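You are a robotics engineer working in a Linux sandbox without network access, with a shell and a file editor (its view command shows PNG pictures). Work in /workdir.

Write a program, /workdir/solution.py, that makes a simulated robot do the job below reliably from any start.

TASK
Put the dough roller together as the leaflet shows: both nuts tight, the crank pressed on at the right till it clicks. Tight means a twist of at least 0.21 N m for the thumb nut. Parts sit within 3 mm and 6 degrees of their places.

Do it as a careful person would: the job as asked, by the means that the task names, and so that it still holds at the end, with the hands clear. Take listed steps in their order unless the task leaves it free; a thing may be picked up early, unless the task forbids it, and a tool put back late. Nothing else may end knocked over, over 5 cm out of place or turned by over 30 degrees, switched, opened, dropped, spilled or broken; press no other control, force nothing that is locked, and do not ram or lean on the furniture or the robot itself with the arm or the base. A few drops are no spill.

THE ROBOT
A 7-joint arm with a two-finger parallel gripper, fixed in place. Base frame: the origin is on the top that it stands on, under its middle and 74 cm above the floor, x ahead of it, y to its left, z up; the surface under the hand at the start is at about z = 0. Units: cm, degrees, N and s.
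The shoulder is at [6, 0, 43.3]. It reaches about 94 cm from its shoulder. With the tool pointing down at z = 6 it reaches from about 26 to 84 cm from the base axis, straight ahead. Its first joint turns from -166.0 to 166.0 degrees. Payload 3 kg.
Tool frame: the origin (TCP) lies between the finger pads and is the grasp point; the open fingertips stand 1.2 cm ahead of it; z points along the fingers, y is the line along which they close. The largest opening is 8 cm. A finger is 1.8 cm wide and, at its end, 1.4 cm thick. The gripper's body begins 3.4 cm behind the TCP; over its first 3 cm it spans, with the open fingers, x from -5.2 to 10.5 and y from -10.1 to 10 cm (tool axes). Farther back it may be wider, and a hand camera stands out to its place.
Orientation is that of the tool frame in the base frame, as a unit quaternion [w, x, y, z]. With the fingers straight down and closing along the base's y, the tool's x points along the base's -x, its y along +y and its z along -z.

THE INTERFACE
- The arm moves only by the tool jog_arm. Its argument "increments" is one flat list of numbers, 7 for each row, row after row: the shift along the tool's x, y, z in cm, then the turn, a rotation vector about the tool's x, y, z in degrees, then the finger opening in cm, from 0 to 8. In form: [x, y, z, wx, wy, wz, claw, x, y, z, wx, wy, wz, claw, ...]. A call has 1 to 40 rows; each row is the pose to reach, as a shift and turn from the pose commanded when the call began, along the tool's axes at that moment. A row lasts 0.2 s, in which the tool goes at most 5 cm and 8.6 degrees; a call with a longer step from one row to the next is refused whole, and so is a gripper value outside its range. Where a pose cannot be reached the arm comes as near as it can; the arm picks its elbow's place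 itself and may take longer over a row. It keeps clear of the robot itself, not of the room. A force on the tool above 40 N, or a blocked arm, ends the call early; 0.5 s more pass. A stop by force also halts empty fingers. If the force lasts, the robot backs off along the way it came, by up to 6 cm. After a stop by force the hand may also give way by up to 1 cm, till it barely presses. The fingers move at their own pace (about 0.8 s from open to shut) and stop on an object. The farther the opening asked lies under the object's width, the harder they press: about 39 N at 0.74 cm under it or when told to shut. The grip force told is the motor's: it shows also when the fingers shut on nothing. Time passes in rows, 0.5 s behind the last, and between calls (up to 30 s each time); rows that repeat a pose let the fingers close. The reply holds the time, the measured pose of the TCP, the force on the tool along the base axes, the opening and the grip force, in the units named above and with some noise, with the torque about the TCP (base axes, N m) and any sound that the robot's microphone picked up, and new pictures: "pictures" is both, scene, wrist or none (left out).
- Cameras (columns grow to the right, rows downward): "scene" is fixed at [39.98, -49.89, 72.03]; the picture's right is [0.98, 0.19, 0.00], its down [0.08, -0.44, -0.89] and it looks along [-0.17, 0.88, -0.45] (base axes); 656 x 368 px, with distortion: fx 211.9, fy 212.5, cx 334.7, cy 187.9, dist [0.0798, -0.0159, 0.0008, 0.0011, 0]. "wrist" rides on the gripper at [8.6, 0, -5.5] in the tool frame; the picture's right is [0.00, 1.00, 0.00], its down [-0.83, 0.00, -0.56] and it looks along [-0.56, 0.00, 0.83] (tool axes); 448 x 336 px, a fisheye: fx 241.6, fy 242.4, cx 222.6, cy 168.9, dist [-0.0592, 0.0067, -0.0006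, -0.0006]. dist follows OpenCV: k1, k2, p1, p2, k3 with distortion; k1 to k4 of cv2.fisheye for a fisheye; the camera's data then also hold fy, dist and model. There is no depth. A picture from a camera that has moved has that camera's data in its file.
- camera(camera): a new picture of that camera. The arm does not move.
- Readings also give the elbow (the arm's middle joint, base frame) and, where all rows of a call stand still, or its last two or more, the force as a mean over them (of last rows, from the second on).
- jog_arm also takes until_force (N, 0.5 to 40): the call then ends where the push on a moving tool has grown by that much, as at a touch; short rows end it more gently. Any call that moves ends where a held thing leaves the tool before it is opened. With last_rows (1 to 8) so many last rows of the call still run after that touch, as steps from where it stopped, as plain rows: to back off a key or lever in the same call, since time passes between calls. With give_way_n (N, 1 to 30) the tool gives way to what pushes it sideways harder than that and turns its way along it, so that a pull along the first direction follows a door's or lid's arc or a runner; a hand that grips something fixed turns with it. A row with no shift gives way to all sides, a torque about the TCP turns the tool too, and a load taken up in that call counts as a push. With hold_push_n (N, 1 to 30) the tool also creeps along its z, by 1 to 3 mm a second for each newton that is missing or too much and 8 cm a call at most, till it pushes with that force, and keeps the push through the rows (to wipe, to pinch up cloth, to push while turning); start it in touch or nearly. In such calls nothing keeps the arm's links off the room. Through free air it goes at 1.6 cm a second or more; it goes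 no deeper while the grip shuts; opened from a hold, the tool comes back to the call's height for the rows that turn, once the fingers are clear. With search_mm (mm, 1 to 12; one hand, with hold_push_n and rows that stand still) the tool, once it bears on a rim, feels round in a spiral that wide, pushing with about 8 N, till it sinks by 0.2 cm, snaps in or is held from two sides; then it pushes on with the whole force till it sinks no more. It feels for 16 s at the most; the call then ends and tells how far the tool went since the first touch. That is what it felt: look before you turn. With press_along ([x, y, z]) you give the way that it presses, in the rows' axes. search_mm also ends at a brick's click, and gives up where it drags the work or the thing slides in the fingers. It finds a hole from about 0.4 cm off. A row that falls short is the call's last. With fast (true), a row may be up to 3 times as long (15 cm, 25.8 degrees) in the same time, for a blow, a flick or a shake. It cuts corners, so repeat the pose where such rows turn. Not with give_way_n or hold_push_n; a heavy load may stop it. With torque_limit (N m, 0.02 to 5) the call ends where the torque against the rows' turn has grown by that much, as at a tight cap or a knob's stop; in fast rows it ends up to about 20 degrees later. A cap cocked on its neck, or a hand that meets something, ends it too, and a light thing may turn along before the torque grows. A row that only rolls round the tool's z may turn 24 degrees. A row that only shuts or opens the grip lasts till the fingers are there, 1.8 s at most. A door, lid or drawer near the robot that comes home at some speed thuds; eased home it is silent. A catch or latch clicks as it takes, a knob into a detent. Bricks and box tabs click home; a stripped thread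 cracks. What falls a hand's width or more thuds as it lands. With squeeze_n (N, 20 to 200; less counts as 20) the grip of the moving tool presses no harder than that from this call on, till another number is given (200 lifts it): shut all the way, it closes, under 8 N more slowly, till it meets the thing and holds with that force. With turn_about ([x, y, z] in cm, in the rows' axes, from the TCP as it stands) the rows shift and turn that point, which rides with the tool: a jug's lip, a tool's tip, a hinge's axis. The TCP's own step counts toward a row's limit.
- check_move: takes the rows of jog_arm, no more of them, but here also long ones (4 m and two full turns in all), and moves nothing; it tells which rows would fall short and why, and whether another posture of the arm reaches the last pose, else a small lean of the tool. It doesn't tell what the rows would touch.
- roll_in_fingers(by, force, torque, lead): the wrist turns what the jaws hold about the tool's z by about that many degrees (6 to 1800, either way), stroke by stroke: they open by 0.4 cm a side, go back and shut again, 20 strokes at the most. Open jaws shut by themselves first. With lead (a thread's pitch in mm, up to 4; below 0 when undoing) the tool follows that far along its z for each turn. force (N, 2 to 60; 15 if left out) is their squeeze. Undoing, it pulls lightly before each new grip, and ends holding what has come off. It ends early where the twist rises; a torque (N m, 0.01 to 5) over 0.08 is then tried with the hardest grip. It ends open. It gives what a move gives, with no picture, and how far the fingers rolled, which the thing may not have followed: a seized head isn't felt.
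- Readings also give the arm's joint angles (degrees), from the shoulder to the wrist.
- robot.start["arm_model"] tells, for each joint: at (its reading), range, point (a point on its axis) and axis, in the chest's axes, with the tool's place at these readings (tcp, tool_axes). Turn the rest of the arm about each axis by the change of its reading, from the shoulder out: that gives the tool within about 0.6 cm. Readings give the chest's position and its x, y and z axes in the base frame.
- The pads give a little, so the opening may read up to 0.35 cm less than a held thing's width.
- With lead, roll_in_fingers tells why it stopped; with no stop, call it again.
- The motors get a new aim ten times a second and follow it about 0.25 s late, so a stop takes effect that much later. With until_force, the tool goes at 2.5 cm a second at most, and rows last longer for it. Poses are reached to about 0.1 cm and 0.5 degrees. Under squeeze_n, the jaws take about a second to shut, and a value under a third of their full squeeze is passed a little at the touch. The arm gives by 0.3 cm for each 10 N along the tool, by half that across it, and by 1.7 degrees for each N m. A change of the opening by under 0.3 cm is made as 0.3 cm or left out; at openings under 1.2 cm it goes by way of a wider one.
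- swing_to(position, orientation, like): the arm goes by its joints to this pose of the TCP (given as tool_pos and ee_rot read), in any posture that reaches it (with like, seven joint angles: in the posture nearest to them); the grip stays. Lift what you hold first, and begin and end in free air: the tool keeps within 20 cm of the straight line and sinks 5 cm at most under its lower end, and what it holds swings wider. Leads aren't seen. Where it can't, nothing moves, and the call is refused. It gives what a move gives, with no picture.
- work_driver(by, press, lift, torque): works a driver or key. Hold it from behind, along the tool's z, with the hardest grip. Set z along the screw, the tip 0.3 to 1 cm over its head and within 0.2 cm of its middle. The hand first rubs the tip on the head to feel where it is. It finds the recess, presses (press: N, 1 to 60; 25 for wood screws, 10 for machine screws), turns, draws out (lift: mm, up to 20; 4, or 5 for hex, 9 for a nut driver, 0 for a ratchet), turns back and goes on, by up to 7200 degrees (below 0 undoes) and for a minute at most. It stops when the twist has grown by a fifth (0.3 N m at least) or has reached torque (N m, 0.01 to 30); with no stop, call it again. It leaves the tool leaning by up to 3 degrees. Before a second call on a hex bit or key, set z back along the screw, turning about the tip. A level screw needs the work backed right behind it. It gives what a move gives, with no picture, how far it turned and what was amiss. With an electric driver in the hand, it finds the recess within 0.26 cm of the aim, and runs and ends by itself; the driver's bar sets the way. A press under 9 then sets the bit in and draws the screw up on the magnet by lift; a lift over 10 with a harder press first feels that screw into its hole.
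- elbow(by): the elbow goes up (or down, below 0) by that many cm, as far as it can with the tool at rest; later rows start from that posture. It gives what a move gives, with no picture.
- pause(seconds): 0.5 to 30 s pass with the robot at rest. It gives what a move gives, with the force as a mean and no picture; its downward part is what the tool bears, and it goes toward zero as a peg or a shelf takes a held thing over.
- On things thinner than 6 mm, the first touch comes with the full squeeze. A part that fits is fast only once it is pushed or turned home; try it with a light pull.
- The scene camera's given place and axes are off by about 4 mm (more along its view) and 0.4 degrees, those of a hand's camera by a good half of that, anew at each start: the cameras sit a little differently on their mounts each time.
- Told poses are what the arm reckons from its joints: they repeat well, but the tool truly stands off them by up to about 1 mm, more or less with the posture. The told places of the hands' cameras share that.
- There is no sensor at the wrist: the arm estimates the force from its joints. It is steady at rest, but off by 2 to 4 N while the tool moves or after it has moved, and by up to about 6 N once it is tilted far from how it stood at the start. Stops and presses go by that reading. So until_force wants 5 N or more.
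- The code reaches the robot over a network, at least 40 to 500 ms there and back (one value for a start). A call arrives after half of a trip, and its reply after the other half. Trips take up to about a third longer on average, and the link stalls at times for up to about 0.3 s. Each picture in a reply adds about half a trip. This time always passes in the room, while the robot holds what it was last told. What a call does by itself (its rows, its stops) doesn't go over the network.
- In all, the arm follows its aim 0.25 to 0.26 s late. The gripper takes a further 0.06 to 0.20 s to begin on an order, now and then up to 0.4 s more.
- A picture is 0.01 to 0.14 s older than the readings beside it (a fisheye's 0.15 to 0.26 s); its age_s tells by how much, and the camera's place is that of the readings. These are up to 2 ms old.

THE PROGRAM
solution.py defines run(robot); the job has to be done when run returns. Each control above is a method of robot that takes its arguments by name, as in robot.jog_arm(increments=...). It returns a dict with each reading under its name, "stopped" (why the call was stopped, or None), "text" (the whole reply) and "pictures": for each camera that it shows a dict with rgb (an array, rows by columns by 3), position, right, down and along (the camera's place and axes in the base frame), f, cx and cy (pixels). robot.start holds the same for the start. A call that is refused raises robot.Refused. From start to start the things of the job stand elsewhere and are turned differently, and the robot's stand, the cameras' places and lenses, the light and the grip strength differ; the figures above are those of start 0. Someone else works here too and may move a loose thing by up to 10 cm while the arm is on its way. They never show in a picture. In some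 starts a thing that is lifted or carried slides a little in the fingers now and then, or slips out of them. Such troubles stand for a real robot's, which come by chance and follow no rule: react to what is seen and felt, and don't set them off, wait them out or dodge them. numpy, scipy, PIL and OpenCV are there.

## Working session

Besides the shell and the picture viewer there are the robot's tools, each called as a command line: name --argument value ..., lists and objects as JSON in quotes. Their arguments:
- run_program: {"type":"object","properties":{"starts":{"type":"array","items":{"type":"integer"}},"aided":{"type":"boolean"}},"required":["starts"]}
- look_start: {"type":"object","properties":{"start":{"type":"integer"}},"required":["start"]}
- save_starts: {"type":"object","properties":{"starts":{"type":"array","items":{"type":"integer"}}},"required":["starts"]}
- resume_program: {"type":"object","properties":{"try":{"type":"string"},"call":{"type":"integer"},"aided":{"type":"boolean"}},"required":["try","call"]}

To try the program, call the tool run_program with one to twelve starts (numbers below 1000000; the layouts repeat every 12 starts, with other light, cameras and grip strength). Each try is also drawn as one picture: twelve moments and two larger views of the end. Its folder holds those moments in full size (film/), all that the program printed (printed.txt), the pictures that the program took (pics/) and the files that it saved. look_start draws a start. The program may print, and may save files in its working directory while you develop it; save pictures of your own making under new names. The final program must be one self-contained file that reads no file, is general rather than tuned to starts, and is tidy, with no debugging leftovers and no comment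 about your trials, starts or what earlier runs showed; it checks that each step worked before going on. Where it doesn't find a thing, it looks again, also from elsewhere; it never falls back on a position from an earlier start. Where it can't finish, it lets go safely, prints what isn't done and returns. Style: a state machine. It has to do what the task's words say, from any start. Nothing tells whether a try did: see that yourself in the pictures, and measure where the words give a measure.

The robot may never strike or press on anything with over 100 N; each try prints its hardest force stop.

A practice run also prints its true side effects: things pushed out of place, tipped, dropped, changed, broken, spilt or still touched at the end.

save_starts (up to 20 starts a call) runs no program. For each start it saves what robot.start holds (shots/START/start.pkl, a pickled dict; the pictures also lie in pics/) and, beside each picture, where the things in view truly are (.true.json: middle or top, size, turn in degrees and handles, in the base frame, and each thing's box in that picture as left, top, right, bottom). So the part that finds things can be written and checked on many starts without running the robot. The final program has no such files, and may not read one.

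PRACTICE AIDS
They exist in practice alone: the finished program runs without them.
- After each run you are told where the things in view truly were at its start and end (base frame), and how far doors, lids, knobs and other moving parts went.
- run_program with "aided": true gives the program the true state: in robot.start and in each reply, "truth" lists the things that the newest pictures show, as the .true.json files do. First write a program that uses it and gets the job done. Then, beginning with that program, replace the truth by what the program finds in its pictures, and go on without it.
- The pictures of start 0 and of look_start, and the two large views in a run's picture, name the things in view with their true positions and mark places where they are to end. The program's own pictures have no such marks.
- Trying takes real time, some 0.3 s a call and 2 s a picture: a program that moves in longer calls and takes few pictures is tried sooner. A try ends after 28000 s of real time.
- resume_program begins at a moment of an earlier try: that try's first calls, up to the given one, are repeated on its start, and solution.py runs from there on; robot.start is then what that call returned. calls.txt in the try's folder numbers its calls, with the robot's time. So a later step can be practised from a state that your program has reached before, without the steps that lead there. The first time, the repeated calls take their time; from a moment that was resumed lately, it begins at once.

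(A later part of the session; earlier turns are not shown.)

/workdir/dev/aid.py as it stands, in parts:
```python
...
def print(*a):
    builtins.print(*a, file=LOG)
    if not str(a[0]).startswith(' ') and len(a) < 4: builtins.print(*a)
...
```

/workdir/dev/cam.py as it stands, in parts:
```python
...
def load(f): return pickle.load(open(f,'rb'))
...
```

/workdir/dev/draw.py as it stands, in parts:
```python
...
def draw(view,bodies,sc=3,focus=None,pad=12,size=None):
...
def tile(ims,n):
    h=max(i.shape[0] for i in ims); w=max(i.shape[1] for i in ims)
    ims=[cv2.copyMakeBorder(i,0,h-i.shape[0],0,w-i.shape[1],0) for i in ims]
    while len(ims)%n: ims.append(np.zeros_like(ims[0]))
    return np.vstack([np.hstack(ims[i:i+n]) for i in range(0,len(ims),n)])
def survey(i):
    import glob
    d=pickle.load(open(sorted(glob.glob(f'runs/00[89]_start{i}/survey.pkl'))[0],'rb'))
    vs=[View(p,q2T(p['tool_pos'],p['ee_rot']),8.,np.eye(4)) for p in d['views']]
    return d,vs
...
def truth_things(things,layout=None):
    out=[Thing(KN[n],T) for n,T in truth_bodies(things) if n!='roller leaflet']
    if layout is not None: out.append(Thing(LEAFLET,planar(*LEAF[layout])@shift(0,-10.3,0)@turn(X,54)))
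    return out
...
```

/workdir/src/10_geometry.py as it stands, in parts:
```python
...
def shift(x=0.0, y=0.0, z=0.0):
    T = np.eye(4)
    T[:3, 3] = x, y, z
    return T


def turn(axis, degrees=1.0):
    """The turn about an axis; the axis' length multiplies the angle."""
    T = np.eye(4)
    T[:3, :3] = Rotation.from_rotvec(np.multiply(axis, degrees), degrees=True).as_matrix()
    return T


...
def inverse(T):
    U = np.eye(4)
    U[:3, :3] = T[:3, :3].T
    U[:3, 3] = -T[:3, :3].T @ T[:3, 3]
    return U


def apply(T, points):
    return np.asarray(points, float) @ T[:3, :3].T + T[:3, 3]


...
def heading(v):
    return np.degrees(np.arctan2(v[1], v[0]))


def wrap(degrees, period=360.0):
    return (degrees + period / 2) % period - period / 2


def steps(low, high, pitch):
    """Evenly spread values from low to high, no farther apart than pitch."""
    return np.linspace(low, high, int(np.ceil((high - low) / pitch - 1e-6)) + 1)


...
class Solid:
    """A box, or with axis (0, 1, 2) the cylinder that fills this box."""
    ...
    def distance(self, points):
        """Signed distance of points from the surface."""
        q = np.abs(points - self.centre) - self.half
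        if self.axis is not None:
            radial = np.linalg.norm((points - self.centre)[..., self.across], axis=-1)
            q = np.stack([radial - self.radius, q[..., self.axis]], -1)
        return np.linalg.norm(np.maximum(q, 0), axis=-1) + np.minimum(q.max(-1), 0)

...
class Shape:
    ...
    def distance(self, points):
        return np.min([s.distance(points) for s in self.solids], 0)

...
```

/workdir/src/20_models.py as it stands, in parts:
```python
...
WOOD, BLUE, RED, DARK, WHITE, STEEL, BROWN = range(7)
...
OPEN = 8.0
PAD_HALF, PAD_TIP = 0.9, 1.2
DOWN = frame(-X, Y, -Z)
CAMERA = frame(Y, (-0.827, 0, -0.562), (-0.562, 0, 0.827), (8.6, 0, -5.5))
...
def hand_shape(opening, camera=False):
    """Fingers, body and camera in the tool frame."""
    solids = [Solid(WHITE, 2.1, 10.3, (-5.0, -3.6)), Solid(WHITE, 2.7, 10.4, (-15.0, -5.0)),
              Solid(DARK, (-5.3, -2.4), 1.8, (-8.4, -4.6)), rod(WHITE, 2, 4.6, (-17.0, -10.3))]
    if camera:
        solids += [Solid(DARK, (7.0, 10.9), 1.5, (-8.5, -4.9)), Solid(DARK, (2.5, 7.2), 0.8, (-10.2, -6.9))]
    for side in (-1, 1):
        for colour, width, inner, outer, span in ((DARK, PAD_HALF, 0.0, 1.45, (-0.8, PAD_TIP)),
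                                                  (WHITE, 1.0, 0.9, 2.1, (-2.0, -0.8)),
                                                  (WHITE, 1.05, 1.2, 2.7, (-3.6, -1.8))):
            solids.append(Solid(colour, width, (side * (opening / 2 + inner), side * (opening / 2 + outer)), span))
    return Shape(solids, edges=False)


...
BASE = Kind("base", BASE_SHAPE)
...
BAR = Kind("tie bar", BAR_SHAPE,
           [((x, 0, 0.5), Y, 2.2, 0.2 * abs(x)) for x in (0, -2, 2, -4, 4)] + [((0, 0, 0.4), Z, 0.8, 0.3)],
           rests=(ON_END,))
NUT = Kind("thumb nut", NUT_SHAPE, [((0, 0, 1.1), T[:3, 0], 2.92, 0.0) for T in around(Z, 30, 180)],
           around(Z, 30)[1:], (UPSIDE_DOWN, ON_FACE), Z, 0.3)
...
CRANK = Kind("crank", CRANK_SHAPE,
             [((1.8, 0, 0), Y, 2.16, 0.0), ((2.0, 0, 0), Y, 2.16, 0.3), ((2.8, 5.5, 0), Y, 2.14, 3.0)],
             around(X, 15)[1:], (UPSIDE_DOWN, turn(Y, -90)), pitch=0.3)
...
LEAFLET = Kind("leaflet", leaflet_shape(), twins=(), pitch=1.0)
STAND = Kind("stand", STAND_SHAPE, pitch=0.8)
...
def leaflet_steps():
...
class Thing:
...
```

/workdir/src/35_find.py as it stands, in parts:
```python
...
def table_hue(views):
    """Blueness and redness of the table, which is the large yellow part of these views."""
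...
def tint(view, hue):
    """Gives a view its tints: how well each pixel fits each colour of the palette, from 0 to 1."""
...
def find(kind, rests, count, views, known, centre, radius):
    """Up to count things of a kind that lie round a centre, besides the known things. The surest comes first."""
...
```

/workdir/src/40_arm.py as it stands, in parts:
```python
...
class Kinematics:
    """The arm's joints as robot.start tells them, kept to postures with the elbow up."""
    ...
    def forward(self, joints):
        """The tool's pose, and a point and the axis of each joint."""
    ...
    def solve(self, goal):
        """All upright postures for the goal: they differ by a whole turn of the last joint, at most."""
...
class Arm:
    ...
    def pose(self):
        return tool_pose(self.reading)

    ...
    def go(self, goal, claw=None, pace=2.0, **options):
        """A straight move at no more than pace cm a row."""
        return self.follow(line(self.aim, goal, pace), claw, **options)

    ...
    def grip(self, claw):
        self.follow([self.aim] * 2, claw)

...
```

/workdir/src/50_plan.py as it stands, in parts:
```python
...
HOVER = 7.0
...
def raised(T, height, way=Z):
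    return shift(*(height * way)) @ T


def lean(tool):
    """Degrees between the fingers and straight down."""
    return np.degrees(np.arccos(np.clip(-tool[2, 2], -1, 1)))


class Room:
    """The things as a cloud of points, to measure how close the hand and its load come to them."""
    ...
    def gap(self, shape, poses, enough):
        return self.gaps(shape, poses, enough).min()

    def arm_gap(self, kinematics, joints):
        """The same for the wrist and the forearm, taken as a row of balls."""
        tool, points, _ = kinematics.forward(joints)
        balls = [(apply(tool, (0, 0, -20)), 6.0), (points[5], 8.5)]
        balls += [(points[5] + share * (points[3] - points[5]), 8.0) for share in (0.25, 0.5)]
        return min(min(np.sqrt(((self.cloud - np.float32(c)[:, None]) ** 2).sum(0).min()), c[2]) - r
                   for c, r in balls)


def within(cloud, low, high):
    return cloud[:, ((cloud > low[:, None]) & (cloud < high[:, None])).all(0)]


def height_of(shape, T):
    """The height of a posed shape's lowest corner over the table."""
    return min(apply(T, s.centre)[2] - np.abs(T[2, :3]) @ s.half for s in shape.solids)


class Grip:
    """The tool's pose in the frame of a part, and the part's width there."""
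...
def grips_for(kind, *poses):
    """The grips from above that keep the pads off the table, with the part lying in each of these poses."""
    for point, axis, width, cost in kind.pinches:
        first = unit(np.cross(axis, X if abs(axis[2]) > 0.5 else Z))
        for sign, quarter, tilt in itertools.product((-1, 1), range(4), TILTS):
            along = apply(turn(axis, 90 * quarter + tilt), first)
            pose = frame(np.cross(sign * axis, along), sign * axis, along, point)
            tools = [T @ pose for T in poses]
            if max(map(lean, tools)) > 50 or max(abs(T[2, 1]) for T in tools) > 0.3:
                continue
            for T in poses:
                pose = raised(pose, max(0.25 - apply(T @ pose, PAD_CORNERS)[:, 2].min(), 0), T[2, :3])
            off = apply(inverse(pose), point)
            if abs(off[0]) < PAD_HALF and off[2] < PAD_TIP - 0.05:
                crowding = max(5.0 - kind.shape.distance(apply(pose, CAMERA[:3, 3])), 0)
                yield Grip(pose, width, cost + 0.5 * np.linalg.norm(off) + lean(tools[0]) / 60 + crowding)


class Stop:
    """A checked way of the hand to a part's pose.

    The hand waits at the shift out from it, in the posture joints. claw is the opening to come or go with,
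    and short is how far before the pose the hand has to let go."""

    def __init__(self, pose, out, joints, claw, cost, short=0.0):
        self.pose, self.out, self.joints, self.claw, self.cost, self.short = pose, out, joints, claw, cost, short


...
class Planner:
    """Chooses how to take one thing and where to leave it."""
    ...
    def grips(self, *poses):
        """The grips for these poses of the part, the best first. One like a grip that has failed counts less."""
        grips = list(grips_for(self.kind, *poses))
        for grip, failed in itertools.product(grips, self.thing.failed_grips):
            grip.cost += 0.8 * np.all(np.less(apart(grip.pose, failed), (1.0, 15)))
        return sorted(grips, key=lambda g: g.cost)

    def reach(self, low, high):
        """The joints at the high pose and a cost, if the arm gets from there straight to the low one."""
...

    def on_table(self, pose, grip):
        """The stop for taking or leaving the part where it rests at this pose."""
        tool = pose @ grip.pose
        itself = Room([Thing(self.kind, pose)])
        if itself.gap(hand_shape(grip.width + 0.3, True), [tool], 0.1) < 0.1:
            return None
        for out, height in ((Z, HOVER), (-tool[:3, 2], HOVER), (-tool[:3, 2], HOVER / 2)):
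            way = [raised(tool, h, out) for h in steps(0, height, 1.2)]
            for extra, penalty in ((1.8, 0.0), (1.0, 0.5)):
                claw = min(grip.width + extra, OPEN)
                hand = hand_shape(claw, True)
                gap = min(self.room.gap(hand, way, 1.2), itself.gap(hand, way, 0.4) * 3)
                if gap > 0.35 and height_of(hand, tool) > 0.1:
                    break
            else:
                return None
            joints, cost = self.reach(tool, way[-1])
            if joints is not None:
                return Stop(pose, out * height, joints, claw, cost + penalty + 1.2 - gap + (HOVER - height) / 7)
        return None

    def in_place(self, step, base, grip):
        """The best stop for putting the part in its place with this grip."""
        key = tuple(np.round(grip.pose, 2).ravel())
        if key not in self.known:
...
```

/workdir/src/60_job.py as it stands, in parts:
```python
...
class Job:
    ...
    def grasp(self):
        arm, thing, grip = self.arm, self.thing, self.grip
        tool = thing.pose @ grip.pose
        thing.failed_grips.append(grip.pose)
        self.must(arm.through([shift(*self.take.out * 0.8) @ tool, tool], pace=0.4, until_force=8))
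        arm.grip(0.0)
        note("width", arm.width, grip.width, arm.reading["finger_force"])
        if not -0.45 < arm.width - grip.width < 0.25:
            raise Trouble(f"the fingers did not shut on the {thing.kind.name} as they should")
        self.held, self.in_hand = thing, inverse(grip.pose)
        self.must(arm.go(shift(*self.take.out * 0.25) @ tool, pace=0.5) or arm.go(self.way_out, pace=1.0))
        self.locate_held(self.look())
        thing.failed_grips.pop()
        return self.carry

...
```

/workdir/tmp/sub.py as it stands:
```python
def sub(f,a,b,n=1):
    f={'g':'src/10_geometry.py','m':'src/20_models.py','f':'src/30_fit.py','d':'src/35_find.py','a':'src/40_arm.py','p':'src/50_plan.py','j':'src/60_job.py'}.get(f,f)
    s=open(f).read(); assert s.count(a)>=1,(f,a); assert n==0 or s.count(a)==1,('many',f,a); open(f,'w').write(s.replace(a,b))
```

```bash
cd /workdir && cat > tmp/q.py <<'E'
import glob,sys,time,json
for f in sorted(glob.glob('src/[1-5]*.py')): exec(open(f).read())
exec(open('dev/draw.py').read())
np.set_printoptions(precision=2,suppress=True,linewidth=170)
for i in range(12):
    d,vs=survey(i); K=Kinematics(d['start'])
    things=truth_things(json.load(open(f'shots/{i}/pics/000_scene.true.json'))['things'],i)
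    print(i,K.shoulder,[(t.kind.name[:5],round(np.hypot(*(t.middle-K.points[0])[:2]),1)) for t in things if t.kind in (NUT,BAR,CRANK)])
print(K.points,K.axes,K.low,K.high,K.zero,K.tool)
for tilt in (0,12,22,32,43,50):
    for roll,sg in ((0,-1),(180,-1)):
        r=70
        while K.solve(shift(r,0,1.7)@turn(Y,sg*tilt)@turn(Z,roll)@DOWN) is not None: r+=0.25
        T=shift(r-.25,0,1.7)@turn(Y,sg*tilt)@turn(Z,roll)@DOWN
        print(tilt,roll,'cam',T[2,0].round(2),r-.25-6,K.solve(T))
E
python tmp/q.py
```

```text
0 [ 6.   -0.01 43.3 ] [('tie b', np.float64(71.2)), ('thumb', np.float64(78.1)), ('thumb', np.float64(71.6)), ('crank', np.float64(67.1))]
1 [ 6.    0.02 43.34] [('tie b', np.float64(82.4)), ('thumb', np.float64(81.2)), ('thumb', np.float64(77.2)), ('crank', np.float64(82.7))]
2 [ 6.    0.   43.28] [('tie b', np.float64(82.3)), ('thumb', np.float64(83.6)), ('thumb', np.float64(78.9)), ('crank', np.float64(77.8))]
3 [ 6.   -0.02 43.3 ] [('tie b', np.float64(82.2)), ('thumb', np.float64(78.7)), ('thumb', np.float64(83.0)), ('crank', np.float64(81.6))]
4 [ 6.01  0.01 43.3 ] [('tie b', np.float64(67.6)), ('thumb', np.float64(82.5)), ('thumb', np.float64(77.4)), ('crank', np.float64(79.6))]
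5 [ 6.    0.03 43.3 ] [('tie b', np.float64(72.8)), ('thumb', np.float64(84.1)), ('thumb', np.float64(78.5)), ('crank', np.float64(80.5))]
6 [ 5.99  0.01 43.3 ] [('tie b', np.float64(75.0)), ('thumb', np.float64(80.7)), ('thumb', np.float64(79.1)), ('crank', np.float64(71.0))]
7 [ 6.01  0.03 43.31] [('tie b', np.float64(78.2)), ('thumb', np.float64(80.0)), ('thumb', np.float64(75.5)), ('crank', np.float64(78.0))]
8 [ 6.    0.01 43.3 ] [('tie b', np.float64(80.0)), ('thumb', np.float64(84.0)), ('thumb', np.float64(73.5)), ('crank', np.float64(82.5))]
9 [ 6.01 -0.   43.3 ] [('tie b', np.float64(81.5)), ('thumb', np.float64(83.5)), ('thumb', np.float64(75.7)), ('crank', np.float64(76.2))]
10 [ 6.01  0.   43.3 ] [('tie b', np.float64(77.6)), ('thumb', np.float64(77.6)), ('thumb', np.float64(83.6)), ('crank', np.float64(75.5))]
11 [ 6.   -0.01 43.3 ] [('tie b', np.float64(81.1)), ('thumb', np.float64(76.8)), ('thumb', np.float64(82.8)), ('crank', np.float64(80.0))]
[[ 6.   -0.01 43.3 ]
 [ 6.   -0.01 43.3 ]
 [-8.27 -5.51 70.96]
 [-1.57 -2.8  74.95]
 [31.25 10.18 57.73]
 [31.25 10.18 57.73]
 [39.43 13.39 47.02]] [[ 0.    0.    1.  ]
 [-0.36  0.93  0.  ]
 [-0.45 -0.17  0.88]
 [-0.37  0.93 -0.01]
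 [ 0.73  0.29 -0.62]
 [-0.37  0.93 -0.  ]
 [-0.   -0.   -1.  ]] [-162.5  -97.5 -162.5    7.5 -162.5  -31.5 -207.5] [162.5  97.5 162.5 172.5 162.5 177.5 117.5] [ 21.07 -28.94   0.8  157.06   0.43  51.93  21.55] [[-1.    0.   -0.   39.43]
 [ 0.    1.   -0.   13.38]
 [ 0.   -0.   -1.   37.02]
 [ 0.    0.    0.    1.  ]]
0 0 cam 0.0 77.5 [ 0.   88.56  0.   33.57  0.   57.87  0.01]
0 180 cam 0.0 77.5 [   0.01   88.7     0.     33.31    0.     57.99 -179.99]
12 0 cam -0.21 81.0 [ 0.   93.19 -0.   28.53 -0.   46.28  0.01]
12 180 cam 0.21 81.0 [   0.01   93.86   -0.     27.3    -0.     46.84 -179.98]
22 0 cam -0.37 83.0 [ 0.   93.12 -0.   32.62 -0.   32.26  0.01]
22 180 cam 0.37 83.0 [   0.01   93.24   -0.     32.38   -0.     32.37 -179.98]
32 0 cam -0.53 84.25 [ 0.   95.16 -0.   33.64 -0.01 19.19  0.02]
32 180 cam 0.53 84.25 [   0.01   95.24   -0.     33.49   -0.01   19.27 -179.98]
43 0 cam -0.68 63.75 None
43 180 cam 0.68 63.75 None
50 0 cam -0.77 63.75 None
50 180 cam 0.77 63.75 None
```

```bash
cd /workdir && python - <<'E'
exec(open('tmp/sub.py').read())
sub('p','''            off = apply(inverse(pose), point)
            if abs(off[0]) < PAD_HALF and off[2] < PAD_TIP - 0.05:
                crowding = max(5.0 - kind.shape.distance(apply(pose, CAMERA[:3, 3])), 0)
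                yield Grip(pose, width, cost + 0.5 * np.linalg.norm(off) + lean(tools[0]) / 60 + crowding)
''','''            off = apply(inverse(pose), point)
            if abs(off[0]) < PAD_HALF and off[2] < PAD_TIP - 0.05:
                crowding = max(5.0 - kind.shape.distance(apply(pose, CAMERA[:3, 3])), 0)
                total = cost + 0.5 * np.linalg.norm(off) + lean(tools[0]) / 60 + crowding
                yield Grip(pose, width, total)
                if off[2] < 0.6:
                    yield Grip(pose @ shift(z=off[2] - 0.85), width, total + 1.0)
''')
sub('p','''    """The grips from above that keep the pads off the table, with the part lying in each of these poses."""''','''    """The grips from above, deep and shallow, that keep the pads off the table with the part in each of these poses."""''')
E
cat > tmp/q.py <<'E'
import glob,sys,time,json
for f in sorted(glob.glob('src/[1-5]*.py')): exec(open(f).read())
exec(open('dev/draw.py').read())
np.set_printoptions(precision=2,suppress=True,linewidth=170)
i=int(sys.argv[1]); name=sys.argv[2]
d,vs=survey(i); K=Kinematics(d['start'])
things=truth_things(json.load(open(f'shots/{i}/pics/000_scene.true.json'))['things'],i)+[Thing(STAND,np.eye(4))]
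base=[t for t in things if t.kind is BASE][0]
for st in leaflet_steps():
    t=min([t for t in things if t.kind is st.kind and not t.seated],key=lambda t:np.linalg.norm(t.middle))
    if st.name==name: break
    t.pose=base.pose@st.place; t.seated=True
print(t.middle, base.middle, heading(base.pose[:,0]), heading(t.pose[:,0]),heading(t.middle-K.shoulder))
P=Planner(K,things,t)
n=0
for g in P.grips(t.pose):
    tool=t.pose@g.pose
    q=K.solve(tool)
    if q is None: continue
    a=P.on_table(t.pose,g); b=P.in_place(st,base.pose,g)
    print(g.pose[:3,3],'c%.1f lean %.0f'%(g.cost,lean(tool)),tool[:3,0],a and round(a.cost,1),b and round(b.cost,1), 'h %.2f'%height_of(hand_shape(4.0,True),tool),'gap %.2f'%P.room.gap(hand_shape(g.width+1,True),[tool],2),'arm %.1f'%P.room.arm_gap(K,q),q.round())
    n+=1
    if n>24: break
E
python tmp/q.py 2 "tie bar"; python tmp/q.py 8 "left thumb nut"
```

```text
[ 71.4 -49.9   0.4] [ 41.3  -34.6    7.07] -65.0 -49.00000000000001 -37.34484953514345
[0.  0.  1.7] c1.0 lean 22 [ 0.61 -0.7   0.37] None 0.1 h 0.25 gap -1.42 arm 4.6 [ -36.   88.   -2.   43.   -6.   28. -162.]
[-2.    0.    1.61] c1.2 lean 12 [ 0.64 -0.74  0.21] None 0.1 h 0.25 gap -1.09 arm 6.3 [ -36.   86.   -1.   41.   -3.   41. -165.]
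[0.   0.   1.74] c1.2 lean 32 [ 0.56 -0.64  0.53] None 0.1 h 0.25 gap -1.45 arm 1.6 [ -34.   85.   -7.   53.   -9.   11. -155.]
[-2.    0.    1.61] c1.3 lean 12 [-0.64  0.74 -0.21] None 0.1 h 0.25 gap -1.09 arm 6.3 [-36.  86.  -1.  41.  -3.  41.  15.]
[0.   0.   1.74] c1.3 lean 43 [ 0.48 -0.55  0.68] None 1.3 h 0.25 gap -1.84 arm -2.2 [ -27.   88.  -19.   56.   -0.   -3. -151.]
[-2.   0.   1.7] c1.4 lean 22 [ 0.61 -0.7   0.37] None 0.1 h 0.25 gap -1.44 arm 3.7 [ -35.   80.   -3.   57.   -6.   21. -161.]
[0.   0.   1.73] c1.4 lean 47 [ 0.45 -0.51  0.73] None 1.8 h 0.25 gap -2.07 arm -3.2 [ -24.   91.  -23.   55.    9.   -7. -155.]
[-4.    0.    1.61] c1.6 lean 12 [ 0.64 -0.74  0.21] None 0.1 h 0.25 gap -1.09 arm 5.6 [ -36.   78.   -1.   57.   -3.   33. -165.]
[-4.    0.    1.61] c1.6 lean 12 [-0.64  0.74 -0.21] None 0.1 h 0.25 gap -1.09 arm 5.6 [-36.  79.  -1.  57.  -3.  33.  15.]
[2.   0.   1.74] c1.6 lean 32 [ 0.56 -0.64  0.53] None 0.1 h 0.25 gap -1.38 arm 2.0 [ -36.   96.   -4.   32.  -10.   21. -157.]
[-2.    0.    1.74] c1.6 lean 32 [ 0.56 -0.64  0.53] None 0.3 h 0.25 gap -1.52 arm 0.7 [ -32.   80.   -9.   64.   -7.    6. -154.]
[2.   0.   1.74] c1.7 lean 43 [ 0.48 -0.55  0.68] None 0.1 h 0.25 gap -1.84 arm -0.8 [ -32.   95.  -15.   40.  -11.    4. -146.]
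[-2.    0.    1.74] c1.7 lean 43 [ 0.48 -0.55  0.68] None 1.6 h 0.25 gap -1.84 arm -2.7 [ -24.   84.  -19.   65.    7.   -8. -157.]
[-4.   0.   1.7] c1.8 lean 22 [ 0.61 -0.7   0.37] None 0.1 h 0.25 gap -1.45 arm 2.9 [ -34.   76.   -4.   67.   -6.   16. -160.]
[-4.   0.   1.7] c1.8 lean 22 [-0.61  0.7  -0.37] None 0.1 h 0.25 gap -1.45 arm 2.9 [-34.  76.  -4.  67.  -6.  16.  20.]
[-2.    0.    1.73] c1.8 lean 47 [ 0.45 -0.51  0.73] None 1.9 h 0.25 gap -2.14 arm -3.2 [ -22.   87.  -21.   64.   15.  -12. -162.]
[2.   0.   1.73] c1.8 lean 47 [ 0.45 -0.51  0.73] None 0.1 h 0.25 gap -2.00 arm -2.0 [ -30.   97.  -22.   39.   -5.    0. -144.]
[-4.    0.    1.74] c2.0 lean 32 [ 0.56 -0.64  0.53] None 0.1 h 0.25 gap -1.59 arm 0.1 [ -29.   76.  -11.   72.   -5.    2. -155.]
[-4.    0.    1.74] c2.1 lean 32 [-0.56  0.64 -0.53] None 0.1 h 0.12 gap -1.59 arm 0.1 [-29.  76. -11.  72.  -5.   2.  25.]
[-4.    0.    1.74] c2.1 lean 43 [ 0.48 -0.55  0.68] None 0.4 h 0.25 gap -1.84 arm -2.6 [ -22.   81.  -18.   73.   11.  -12. -161.]
[-4.    0.    1.73] c2.2 lean 47 [ 0.45 -0.51  0.73] None 0.7 h 0.25 gap -2.21 arm -2.5 [ -21.   83.  -18.   71.   19.  -17. -167.]
[-4.    0.    1.74] c2.6 lean 43 [-0.48  0.55 -0.68] None 0.4 h -2.11 gap -1.84 arm -2.6 [-22.  81. -18.  73.  11. -12.  19.]
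[-2.   0.   1.7] c2.6 lean 22 [-0.61  0.7  -0.37] None 0.1 h 0.25 gap -1.44 arm 3.7 [-35.  80.  -3.  57.  -6.  21.  19.]
[-4.    0.    1.73] c2.7 lean 47 [-0.45  0.51 -0.73] None 0.7 h -2.90 gap -2.21 arm -2.5 [-21.  83. -18.  71.  19. -17.  13.]
[0.  0.  1.7] c3.1 lean 22 [-0.61  0.7  -0.37] None 0.1 h 0.25 gap -1.42 arm 4.6 [-36.  88.  -2.  43.  -6.  28.  18.]
[ 62.3 -62.3   0.8] [ 40.9  -36.3    7.07] -40.99999999999999 -36.0 -47.90180897861593
[0.   0.   1.74] c0.9 lean 32 [ 0.34 -0.77  0.53] None 0.0 h 0.25 gap 2.00 arm -1.2 [ -46.   94.   -6.   34.  -16.   22. -145.]
[0.   0.   1.74] c0.9 lean 32 [-0.34  0.77 -0.53] None 0.0 h 0.12 gap 2.00 arm -1.2 [-46.  94.  -6.  34. -16.  23.  35.]
[0.   0.   1.74] c0.9 lean 32 [ 0.69 -0.5   0.53] None 0.0 h 0.25 gap 1.93 arm -1.1 [ -50.   93.    5.   37.   11.   19. -204.]
[0.   0.   1.74] c0.9 lean 32 [-0.69  0.5  -0.53] None 0.0 h 0.12 gap 1.93 arm -1.1 [-50.  93.   5.  37.  11.  19. -24.]
[0.   0.   1.74] c1.0 lean 43 [ 0.3  -0.67  0.68] None 0.0 h 0.25 gap 2.00 arm -2.7 [ -40.   94.  -20.   42.  -19.    7. -128.]
[0.   0.   1.74] c1.0 lean 43 [-0.3   0.67 -0.68] None 0.0 h -2.11 gap 2.00 arm -2.7 [-40.  94. -20.  42. -19.   7.  52.]
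[0.   0.   1.74] c1.0 lean 43 [ 0.59 -0.43  0.68] None 0.0 h 0.25 gap 1.27 arm -4.2 [ -57.   94.   20.   43.   -2.    3. -208.]
[0.   0.   1.74] c1.0 lean 43 [-0.59  0.43 -0.68] None 0.0 h -2.11 gap 1.27 arm -3.9 [-54.  94.  17.  43.  10.   3. -35.]
[0.   0.   1.73] c1.1 lean 47 [ 0.28 -0.62  0.73] None 0.0 h 0.25 gap 2.00 arm -3.5 [ -37.   96.  -29.   43.  -13.    3. -124.]
[0.   0.   1.73] c1.1 lean 47 [-0.28  0.62 -0.73] None 0.0 h -2.90 gap 2.00 arm -3.5 [-37.  96. -29.  42. -13.   3.  56.]
[0.   0.   1.73] c1.1 lean 47 [ 0.55 -0.4   0.73] None 0.0 h 0.25 gap 1.05 arm -5.0 [ -59.   97.   26.   42.   -9.   -1. -208.]
[0.   0.   1.73] c1.1 lean 47 [-0.55  0.4  -0.73] None 0.0 h -2.90 gap 1.05 arm -5.1 [-57.  96.  24.  42.   3.  -1. -36.]
[-0.14  0.08  2.  ] c1.9 lean 32 [ 0.34 -0.77  0.53] None 0.0 h 0.51 gap 2.00 arm -0.8 [ -45.   92.   -6.   39.  -16.   21. -144.]
[-0.14  0.08  2.  ] c1.9 lean 32 [-0.34  0.77 -0.53] None 0.0 h 0.38 gap 2.00 arm -0.8 [-45.  92.  -6.  39. -16.  21.  36.]
[-0.16  0.    2.  ] c1.9 lean 32 [ 0.69 -0.5   0.53] None 0.0 h 0.51 gap 2.00 arm -1.0 [ -50.   91.    5.   41.   10.   18. -205.]
[-0.16  0.    2.  ] c1.9 lean 32 [-0.69  0.5  -0.53] None 0.0 h 0.38 gap 2.00 arm -1.0 [-50.  91.   5.  41.  10.  18. -25.]
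[-0.22  0.13  2.02] c2.0 lean 43 [ 0.3  -0.67  0.68] None 0.0 h 0.53 gap 2.00 arm -2.9 [ -39.   92.  -22.   46.  -16.    5. -129.]
[-0.22  0.13  2.02] c2.0 lean 43 [-0.3   0.67 -0.68] None 0.0 h -1.83 gap 2.00 arm -2.9 [-39.  92. -22.  46. -16.   6.  51.]
[-0.26  0.    2.02] c2.0 lean 43 [ 0.59 -0.43  0.68] None 0.0 h 0.53 gap 1.47 arm -4.4 [ -57.   92.   19.   47.   -1.    2. -208.]
[-0.26  0.    2.02] c2.0 lean 43 [-0.59  0.43 -0.68] None 0.0 h -1.83 gap 1.47 arm -4.0 [-56.  92.  17.  47.   7.   2. -34.]
[-0.27  0.15  2.01] c2.1 lean 47 [ 0.28 -0.62  0.73] None 0.0 h 0.54 gap 2.00 arm -3.9 [ -34.   94.  -31.   47.   -9.    1. -126.]
[-0.27  0.15  2.01] c2.1 lean 47 [-0.28  0.62 -0.73] None 0.0 h -2.62 gap 2.00 arm -3.9 [-34.  94. -31.  47.  -9.   1.  54.]
[-0.31  0.    2.01] c2.1 lean 47 [ 0.55 -0.4   0.73] None 0.0 h 0.54 gap 1.22 arm -5.3 [ -60.   95.   25.   46.   -8.   -3. -208.]
[-0.31  0.    2.01] c2.1 lean 47 [-0.55  0.4  -0.73] None 0.0 h -2.62 gap 1.22 arm -5.1 [-59.  94.  24.  47.  -1.  -3. -34.]
```

```bash
cd /workdir && cat > tmp/l.py <<'E'
import glob,sys,time,json
for f in sorted(glob.glob('src/[1-5]*.py')): exec(open(f).read())
exec(open('dev/draw.py').read())
np.set_printoptions(precision=2,suppress=True,linewidth=170)
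def note(*a): pass
for i in range(12):
    d,vs=survey(i); hue=table_hue(vs); vs=[tint(v,hue) for v in vs]
    things=truth_things(json.load(open(f'shots/{i}/pics/000_scene.true.json'))['things'],i)
    base=[t for t in things if t.kind is BASE][0]; bar=[t for t in things if t.kind is BAR][0]
    L=find(LEAFLET,LEAFLET.rests,1,vs,[base],base.middle,48)[0]
    F=shift(*L.pose[:3,3])@turn(Z,heading(L.pose[:,0]))
    print(i,L.pose[:3,3],'%.0f'%heading(L.pose[:,0]),things[-1].pose[:3,3],'bar in leaflet frame',apply(inverse(F),bar.middle),'%.0f'%wrap(heading(bar.pose[:,0])-heading(F[:,0]),180))
    if i==2: cv2.imwrite('tmp/a.png',tile([draw(v,[L.body,bar.body],2) for v in vs],2))
E
python tmp/l.py
```

```text
0 [43.63 33.81  0.02] 4 [43.92 33.23  0.  ] bar in leaflet frame [ 27.98 -10.09   0.38] 14
1 [ 58.86 -23.91   0.02] -49 [ 58.83 -23.96   0.  ] bar in leaflet frame [28.24 -9.08  0.38] 6
2 [ 59.66 -31.73   0.02] -47 [ 59.67 -31.72   0.  ] bar in leaflet frame [21.29 -3.86  0.38] -2
3 [ 52.9  -19.42  -0.01] -49 [ 52.73 -19.76   0.  ] bar in leaflet frame [34.08 -1.51  0.41] 5
4 [ 54.61 -17.06   0.01] -43 [ 54.38 -17.53   0.  ] bar in leaflet frame [19.05 -7.36  0.39] -0
5 [61.35 24.67  0.02] 7 [61.06 23.68  0.  ] bar in leaflet frame [ 14.72 -12.66   0.38] -4
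6 [ 64.14 -31.38   0.02] -34 [ 64.04 -31.34   0.  ] bar in leaflet frame [  9.   -11.46   0.38] -11
7 [ 58.96 -27.54   0.02] -37 [ 58.95 -27.83   0.  ] bar in leaflet frame [19.28 -9.31  0.38] -11
8 [ 53.38 -17.22   0.02] -48 [ 53.35 -17.89   0.  ] bar in leaflet frame [32.95 -3.92  0.38] 6
9 [14.36 53.77  0.01] 46 [14.91 53.65  0.  ] bar in leaflet frame [33.83 -8.97  0.39] 5
10 [ 54.69 -20.46   0.02] -43 [ 54.58 -21.33   0.  ] bar in leaflet frame [27.29 -8.26  0.38] -14
11 [49.84 22.59  0.02] 2 [50.26 21.91  0.  ] bar in leaflet frame [35.07 -6.14  0.38] -17
```

View /workdir/tmp/a.png

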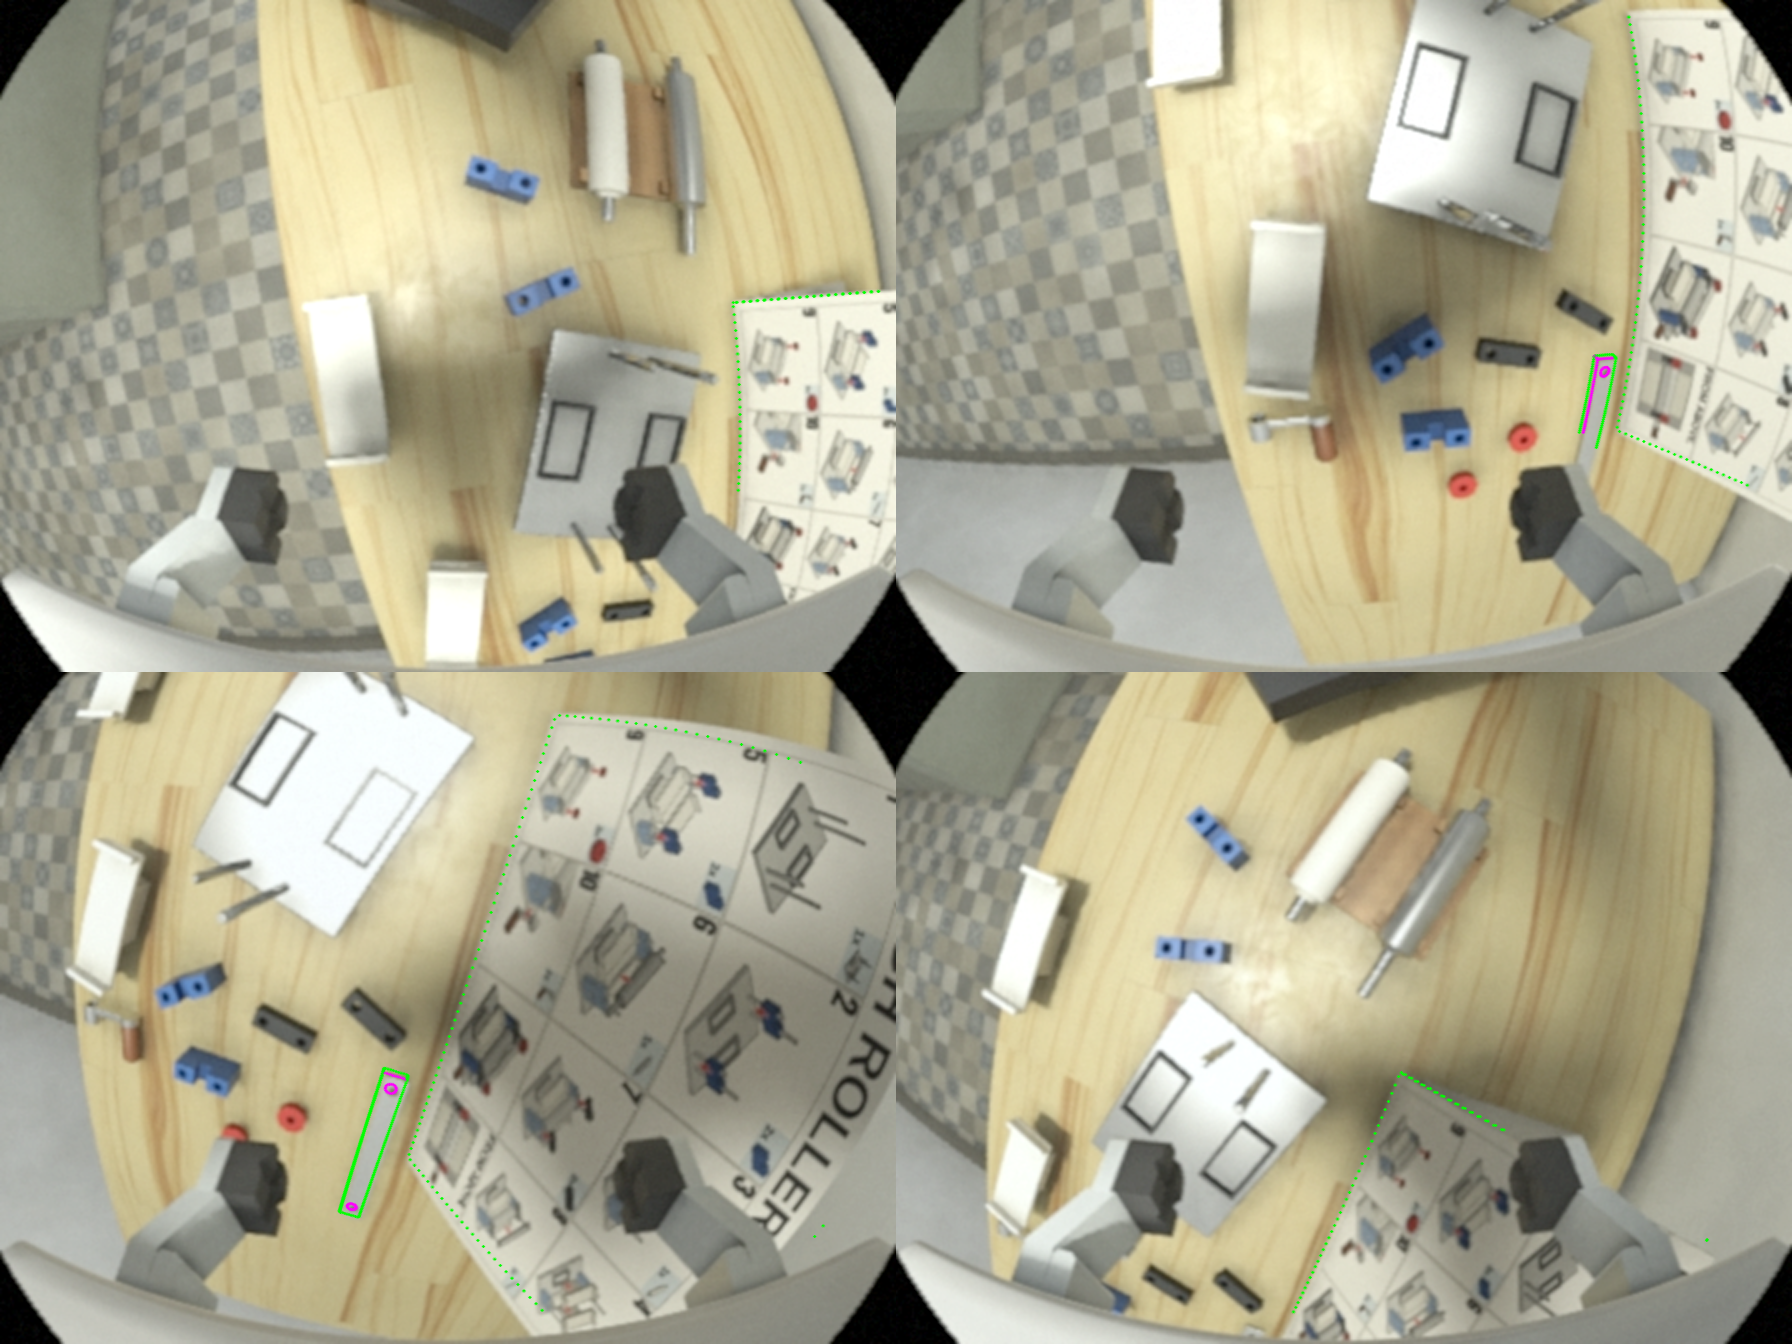

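```bash
cd /workdir && python - <<'E'
exec(open('tmp/sub.py').read())
sub('p','''        tool, points, _ = kinematics.forward(joints)
        balls = [(apply(tool, (0, 0, -20)), 6.0), (points[5], 8.5)]
        balls += [(points[5] + share * (points[3] - points[5]), 8.0) for share in (0.25, 0.5)]
        return min(min(np.sqrt(((self.cloud - np.float32(c)[:, None]) ** 2).sum(0).min()), c[2]) - r
                   for c, r in balls)
''','''        tool, points, axes = kinematics.forward(joints)
        balls = [apply(tool, (0, 0, -20))] + [points[5] + along * axes[4] + aside * axes[5]
                                              for along in (0, -8, -16, -24) for aside in (0, 8)]
        balls = np.float32(balls)
        near = within(self.cloud, balls.min(0) - 8, balls.max(0) + 8)
        return min(np.linalg.norm(near - balls[..., None], axis=1).min(initial=8), balls[:, 2].min()) - 6.2
''')
sub('p','''    The hand waits at the shift out from it, in the posture joints. claw is the opening to come or go with,
    and short is how far before the pose the hand has to let go."""

    def __init__(self, pose, out, joints, claw, cost, short=0.0):
        self.pose, self.out, self.joints, self.claw, self.cost, self.short = pose, out, joints, claw, cost, short
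''','''    The hand waits at the shift out from it, in the posture joints. claw is the opening to come or go with.
    short is how far before the pose the hand has to let go, and aside how far one finger sweeps the part in."""

    def __init__(self, pose, out, joints, claw, cost, short=0.0, aside=0.0):
        self.pose, self.out, self.joints, self.claw, self.cost = pose, out, joints, claw, cost
        self.short, self.aside = short, aside
''')
sub('p','''    def on_table(self, pose, grip):
        """The stop for taking or leaving the part where it rests at this pose."""
        tool = pose @ grip.pose
        itself = Room([Thing(self.kind, pose)])
        if itself.gap(hand_shape(grip.width + 0.3, True), [tool], 0.1) < 0.1:
            return None
        for out, height in ((Z, HOVER), (-tool[:3, 2], HOVER), (-tool[:3, 2], HOVER / 2)):
            way = [raised(tool, h, out) for h in steps(0, height, 1.2)]
            for extra, penalty in ((1.8, 0.0), (1.0, 0.5)):
                claw = min(grip.width + extra, OPEN)
                hand = hand_shape(claw, True)
                gap = min(self.room.gap(hand, way, 1.2), itself.gap(hand, way, 0.4) * 3)
                if gap > 0.35 and height_of(hand, tool) > 0.1:
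                    break
            else:
                return None
            joints, cost = self.reach(tool, way[-1])
            if joints is not None:
                return Stop(pose, out * height, joints, claw, cost + penalty + 1.2 - gap + (HOVER - height) / 7)
        return None
''','''    def on_table(self, pose, grip):
        """The stop for taking or leaving the part where it rests at this pose."""
        itself, spare = Room([Thing(self.kind, pose)]), OPEN - grip.width
        shut = hand_shape(grip.width + 0.3, True)
        if itself.gap(shut, [pose @ grip.pose], 0.1) < 0.1 or height_of(shut, pose @ grip.pose) < 0.1:
            return None
        manners = [(min(1.8, spare), 0.0, 0.0), (1.0, 0.0, 0.5)]
        if pose is self.thing.pose and self.kind.spin is not X:
            manners += [(spare, side * (spare / 2 - 0.35), 2.0) for side in (-1, 1)]
        for extra, aside, penalty in manners:
            tool, hand = pose @ grip.pose @ shift(y=aside), hand_shape(grip.width + extra, True)
            for out, height in ((Z, HOVER), (-tool[:3, 2], HOVER), (-tool[:3, 2], HOVER / 2)):
                way = [raised(tool, h, out) for h in steps(0, height, 1.2)]
                gap = min(self.room.gap(hand, way, 1.2), itself.gap(hand, way, 0.4) * 3)
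                if gap < 0.35:
                    break
                joints, cost = self.reach(tool, way[-1])
                if joints is not None:
                    cost += penalty + 1.2 - gap + (HOVER - height) / 7
                    return Stop(pose, out * height, joints, grip.width + extra, cost, aside=aside)
            else:
                return None
        return None
''')
sub('j','''        tool = thing.pose @ grip.pose
        thing.failed''','''        tool = thing.pose @ grip.pose @ shift(y=self.take.aside)
        thing.failed''')
sub('m','''Solid(WHITE, 2.1, 10.3, (-5.0, -3.6)), Solid(WHITE, 2.7, 10.4, (-15.0, -5.0)),''','''Solid(WHITE, 2.1, 10.1, (-6.0, -3.6)), Solid(WHITE, 2.7, 10.4, (-15.0, -6.0)),''')
E
python tmp/q.py 2 "tie bar" | head -14; python tmp/q.py 8 "left thumb nut" | head -8; ls runs/030_start0/film; python -c "
import cv2,glob
f=sorted(glob.glob('/workdir/runs/030_start0/film/*'))
print(f[:3]); im=cv2.imread('/workdir/start0/pics/000_scene.png'); cv2.imwrite('/workdir/tmp/a.png',cv2.resize(im,None,fx=2,fy=2))"
```

```text
[ 71.4 -49.9   0.4] [ 41.3  -34.6    7.07] -65.0 -49.00000000000001 -37.34484953514345
[0.  0.  1.7] c1.0 lean 22 [ 0.61 -0.7   0.37] None 0.1 h 0.25 gap -1.14 arm 1.8 [ -36.   88.   -2.   43.   -6.   28. -162.]
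[-2.    0.    1.61] c1.2 lean 12 [ 0.64 -0.74  0.21] None 0.1 h 0.25 gap -1.12 arm 1.8 [ -36.   86.   -1.   41.   -3.   41. -165.]
[0.   0.   1.74] c1.2 lean 32 [ 0.56 -0.64  0.53] None 0.1 h 0.25 gap -1.14 arm 1.3 [ -34.   85.   -7.   53.   -9.   11. -155.]
[-2.    0.    1.61] c1.3 lean 12 [-0.64  0.74 -0.21] None 0.1 h 0.25 gap -1.12 arm 1.8 [-36.  86.  -1.  41.  -3.  41.  15.]
[0.   0.   1.74] c1.3 lean 43 [ 0.48 -0.55  0.68] None 1.3 h 0.25 gap -1.52 arm -0.7 [ -27.   88.  -19.   56.   -0.   -3. -151.]
[-2.   0.   1.7] c1.4 lean 22 [ 0.61 -0.7   0.37] None 0.1 h 0.25 gap -1.14 arm 1.8 [ -35.   80.   -3.   57.   -6.   21. -161.]
[0.   0.   1.73] c1.4 lean 47 [ 0.45 -0.51  0.73] None 1.8 h 0.25 gap -1.68 arm -2.1 [ -24.   91.  -23.   55.    9.   -7. -155.]
[-4.    0.    1.61] c1.6 lean 12 [ 0.64 -0.74  0.21] None 0.1 h 0.25 gap -1.12 arm 1.8 [ -36.   78.   -1.   57.   -3.   33. -165.]
[-4.    0.    1.61] c1.6 lean 12 [-0.64  0.74 -0.21] None 0.1 h 0.25 gap -1.12 arm 1.8 [-36.  79.  -1.  57.  -3.  33.  15.]
[2.   0.   1.74] c1.6 lean 32 [ 0.56 -0.64  0.53] None 0.1 h 0.25 gap -1.14 arm 1.0 [ -36.   96.   -4.   32.  -10.   21. -157.]
[-2.    0.    1.74] c1.6 lean 32 [ 0.56 -0.64  0.53] None 0.3 h 0.25 gap -1.14 arm 1.3 [ -32.   80.   -9.   64.   -7.    6. -154.]
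[2.   0.   1.74] c1.7 lean 43 [ 0.48 -0.55  0.68] None 0.1 h 0.25 gap -1.45 arm 0.1 [ -32.   95.  -15.   40.  -11.    4. -146.]
[-2.    0.    1.74] c1.7 lean 43 [ 0.48 -0.55  0.68] None 1.6 h 0.25 gap -1.59 arm -1.5 [ -24.   84.  -19.   65.    7.   -8. -157.]
[ 62.3 -62.3   0.8] [ 40.9  -36.3    7.07] -40.99999999999999 -36.0 -47.90180897861593
[0.   0.   1.74] c0.9 lean 32 [ 0.34 -0.77  0.53] None 0.0 h 0.25 gap 2.00 arm -1.2 [ -46.   94.   -6.   34.  -16.   22. -145.]
[0.   0.   1.74] c0.9 lean 32 [-0.34  0.77 -0.53] None 0.0 h 0.12 gap 2.00 arm -1.2 [-46.  94.  -6.  34. -16.  23.  35.]
[0.   0.   1.74] c0.9 lean 32 [ 0.69 -0.5   0.53] 2.8 0.0 h 0.25 gap 2.00 arm 1.3 [ -50.   93.    5.   37.   11.   19. -204.]
[0.   0.   1.74] c0.9 lean 32 [-0.69  0.5  -0.53] 1.1 0.0 h 0.12 gap 2.00 arm 1.3 [-50.  93.   5.  37.  11.  19. -24.]
[0.   0.   1.74] c1.0 lean 43 [ 0.3  -0.67  0.68] None 0.0 h 0.25 gap 2.00 arm -4.6 [ -40.   94.  -20.   42.  -19.    7. -128.]
[0.   0.   1.74] c1.0 lean 43 [-0.3   0.67 -0.68] None 0.0 h -2.11 gap 2.00 arm -4.6 [-40.  94. -20.  42. -19.   7.  52.]
[0.   0.   1.74] c1.0 lean 43 [ 0.59 -0.43  0.68] None 0.0 h 0.25 gap 1.41 arm -1.9 [ -57.   94.   20.   43.   -2.    3. -208.]
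00_0s.png
01_25s.png
02_54s.png
03_78s.png
04_103s.png
05_134s.png
06_178s.png
07_223s.png
08_280s.png
09_334s.png
10_414s.png
11_492s.png
['/workdir/runs/030_start0/film/00_0s.png', '/workdir/runs/030_start0/film/01_25s.png', '/workdir/runs/030_start0/film/02_54s.png']
```

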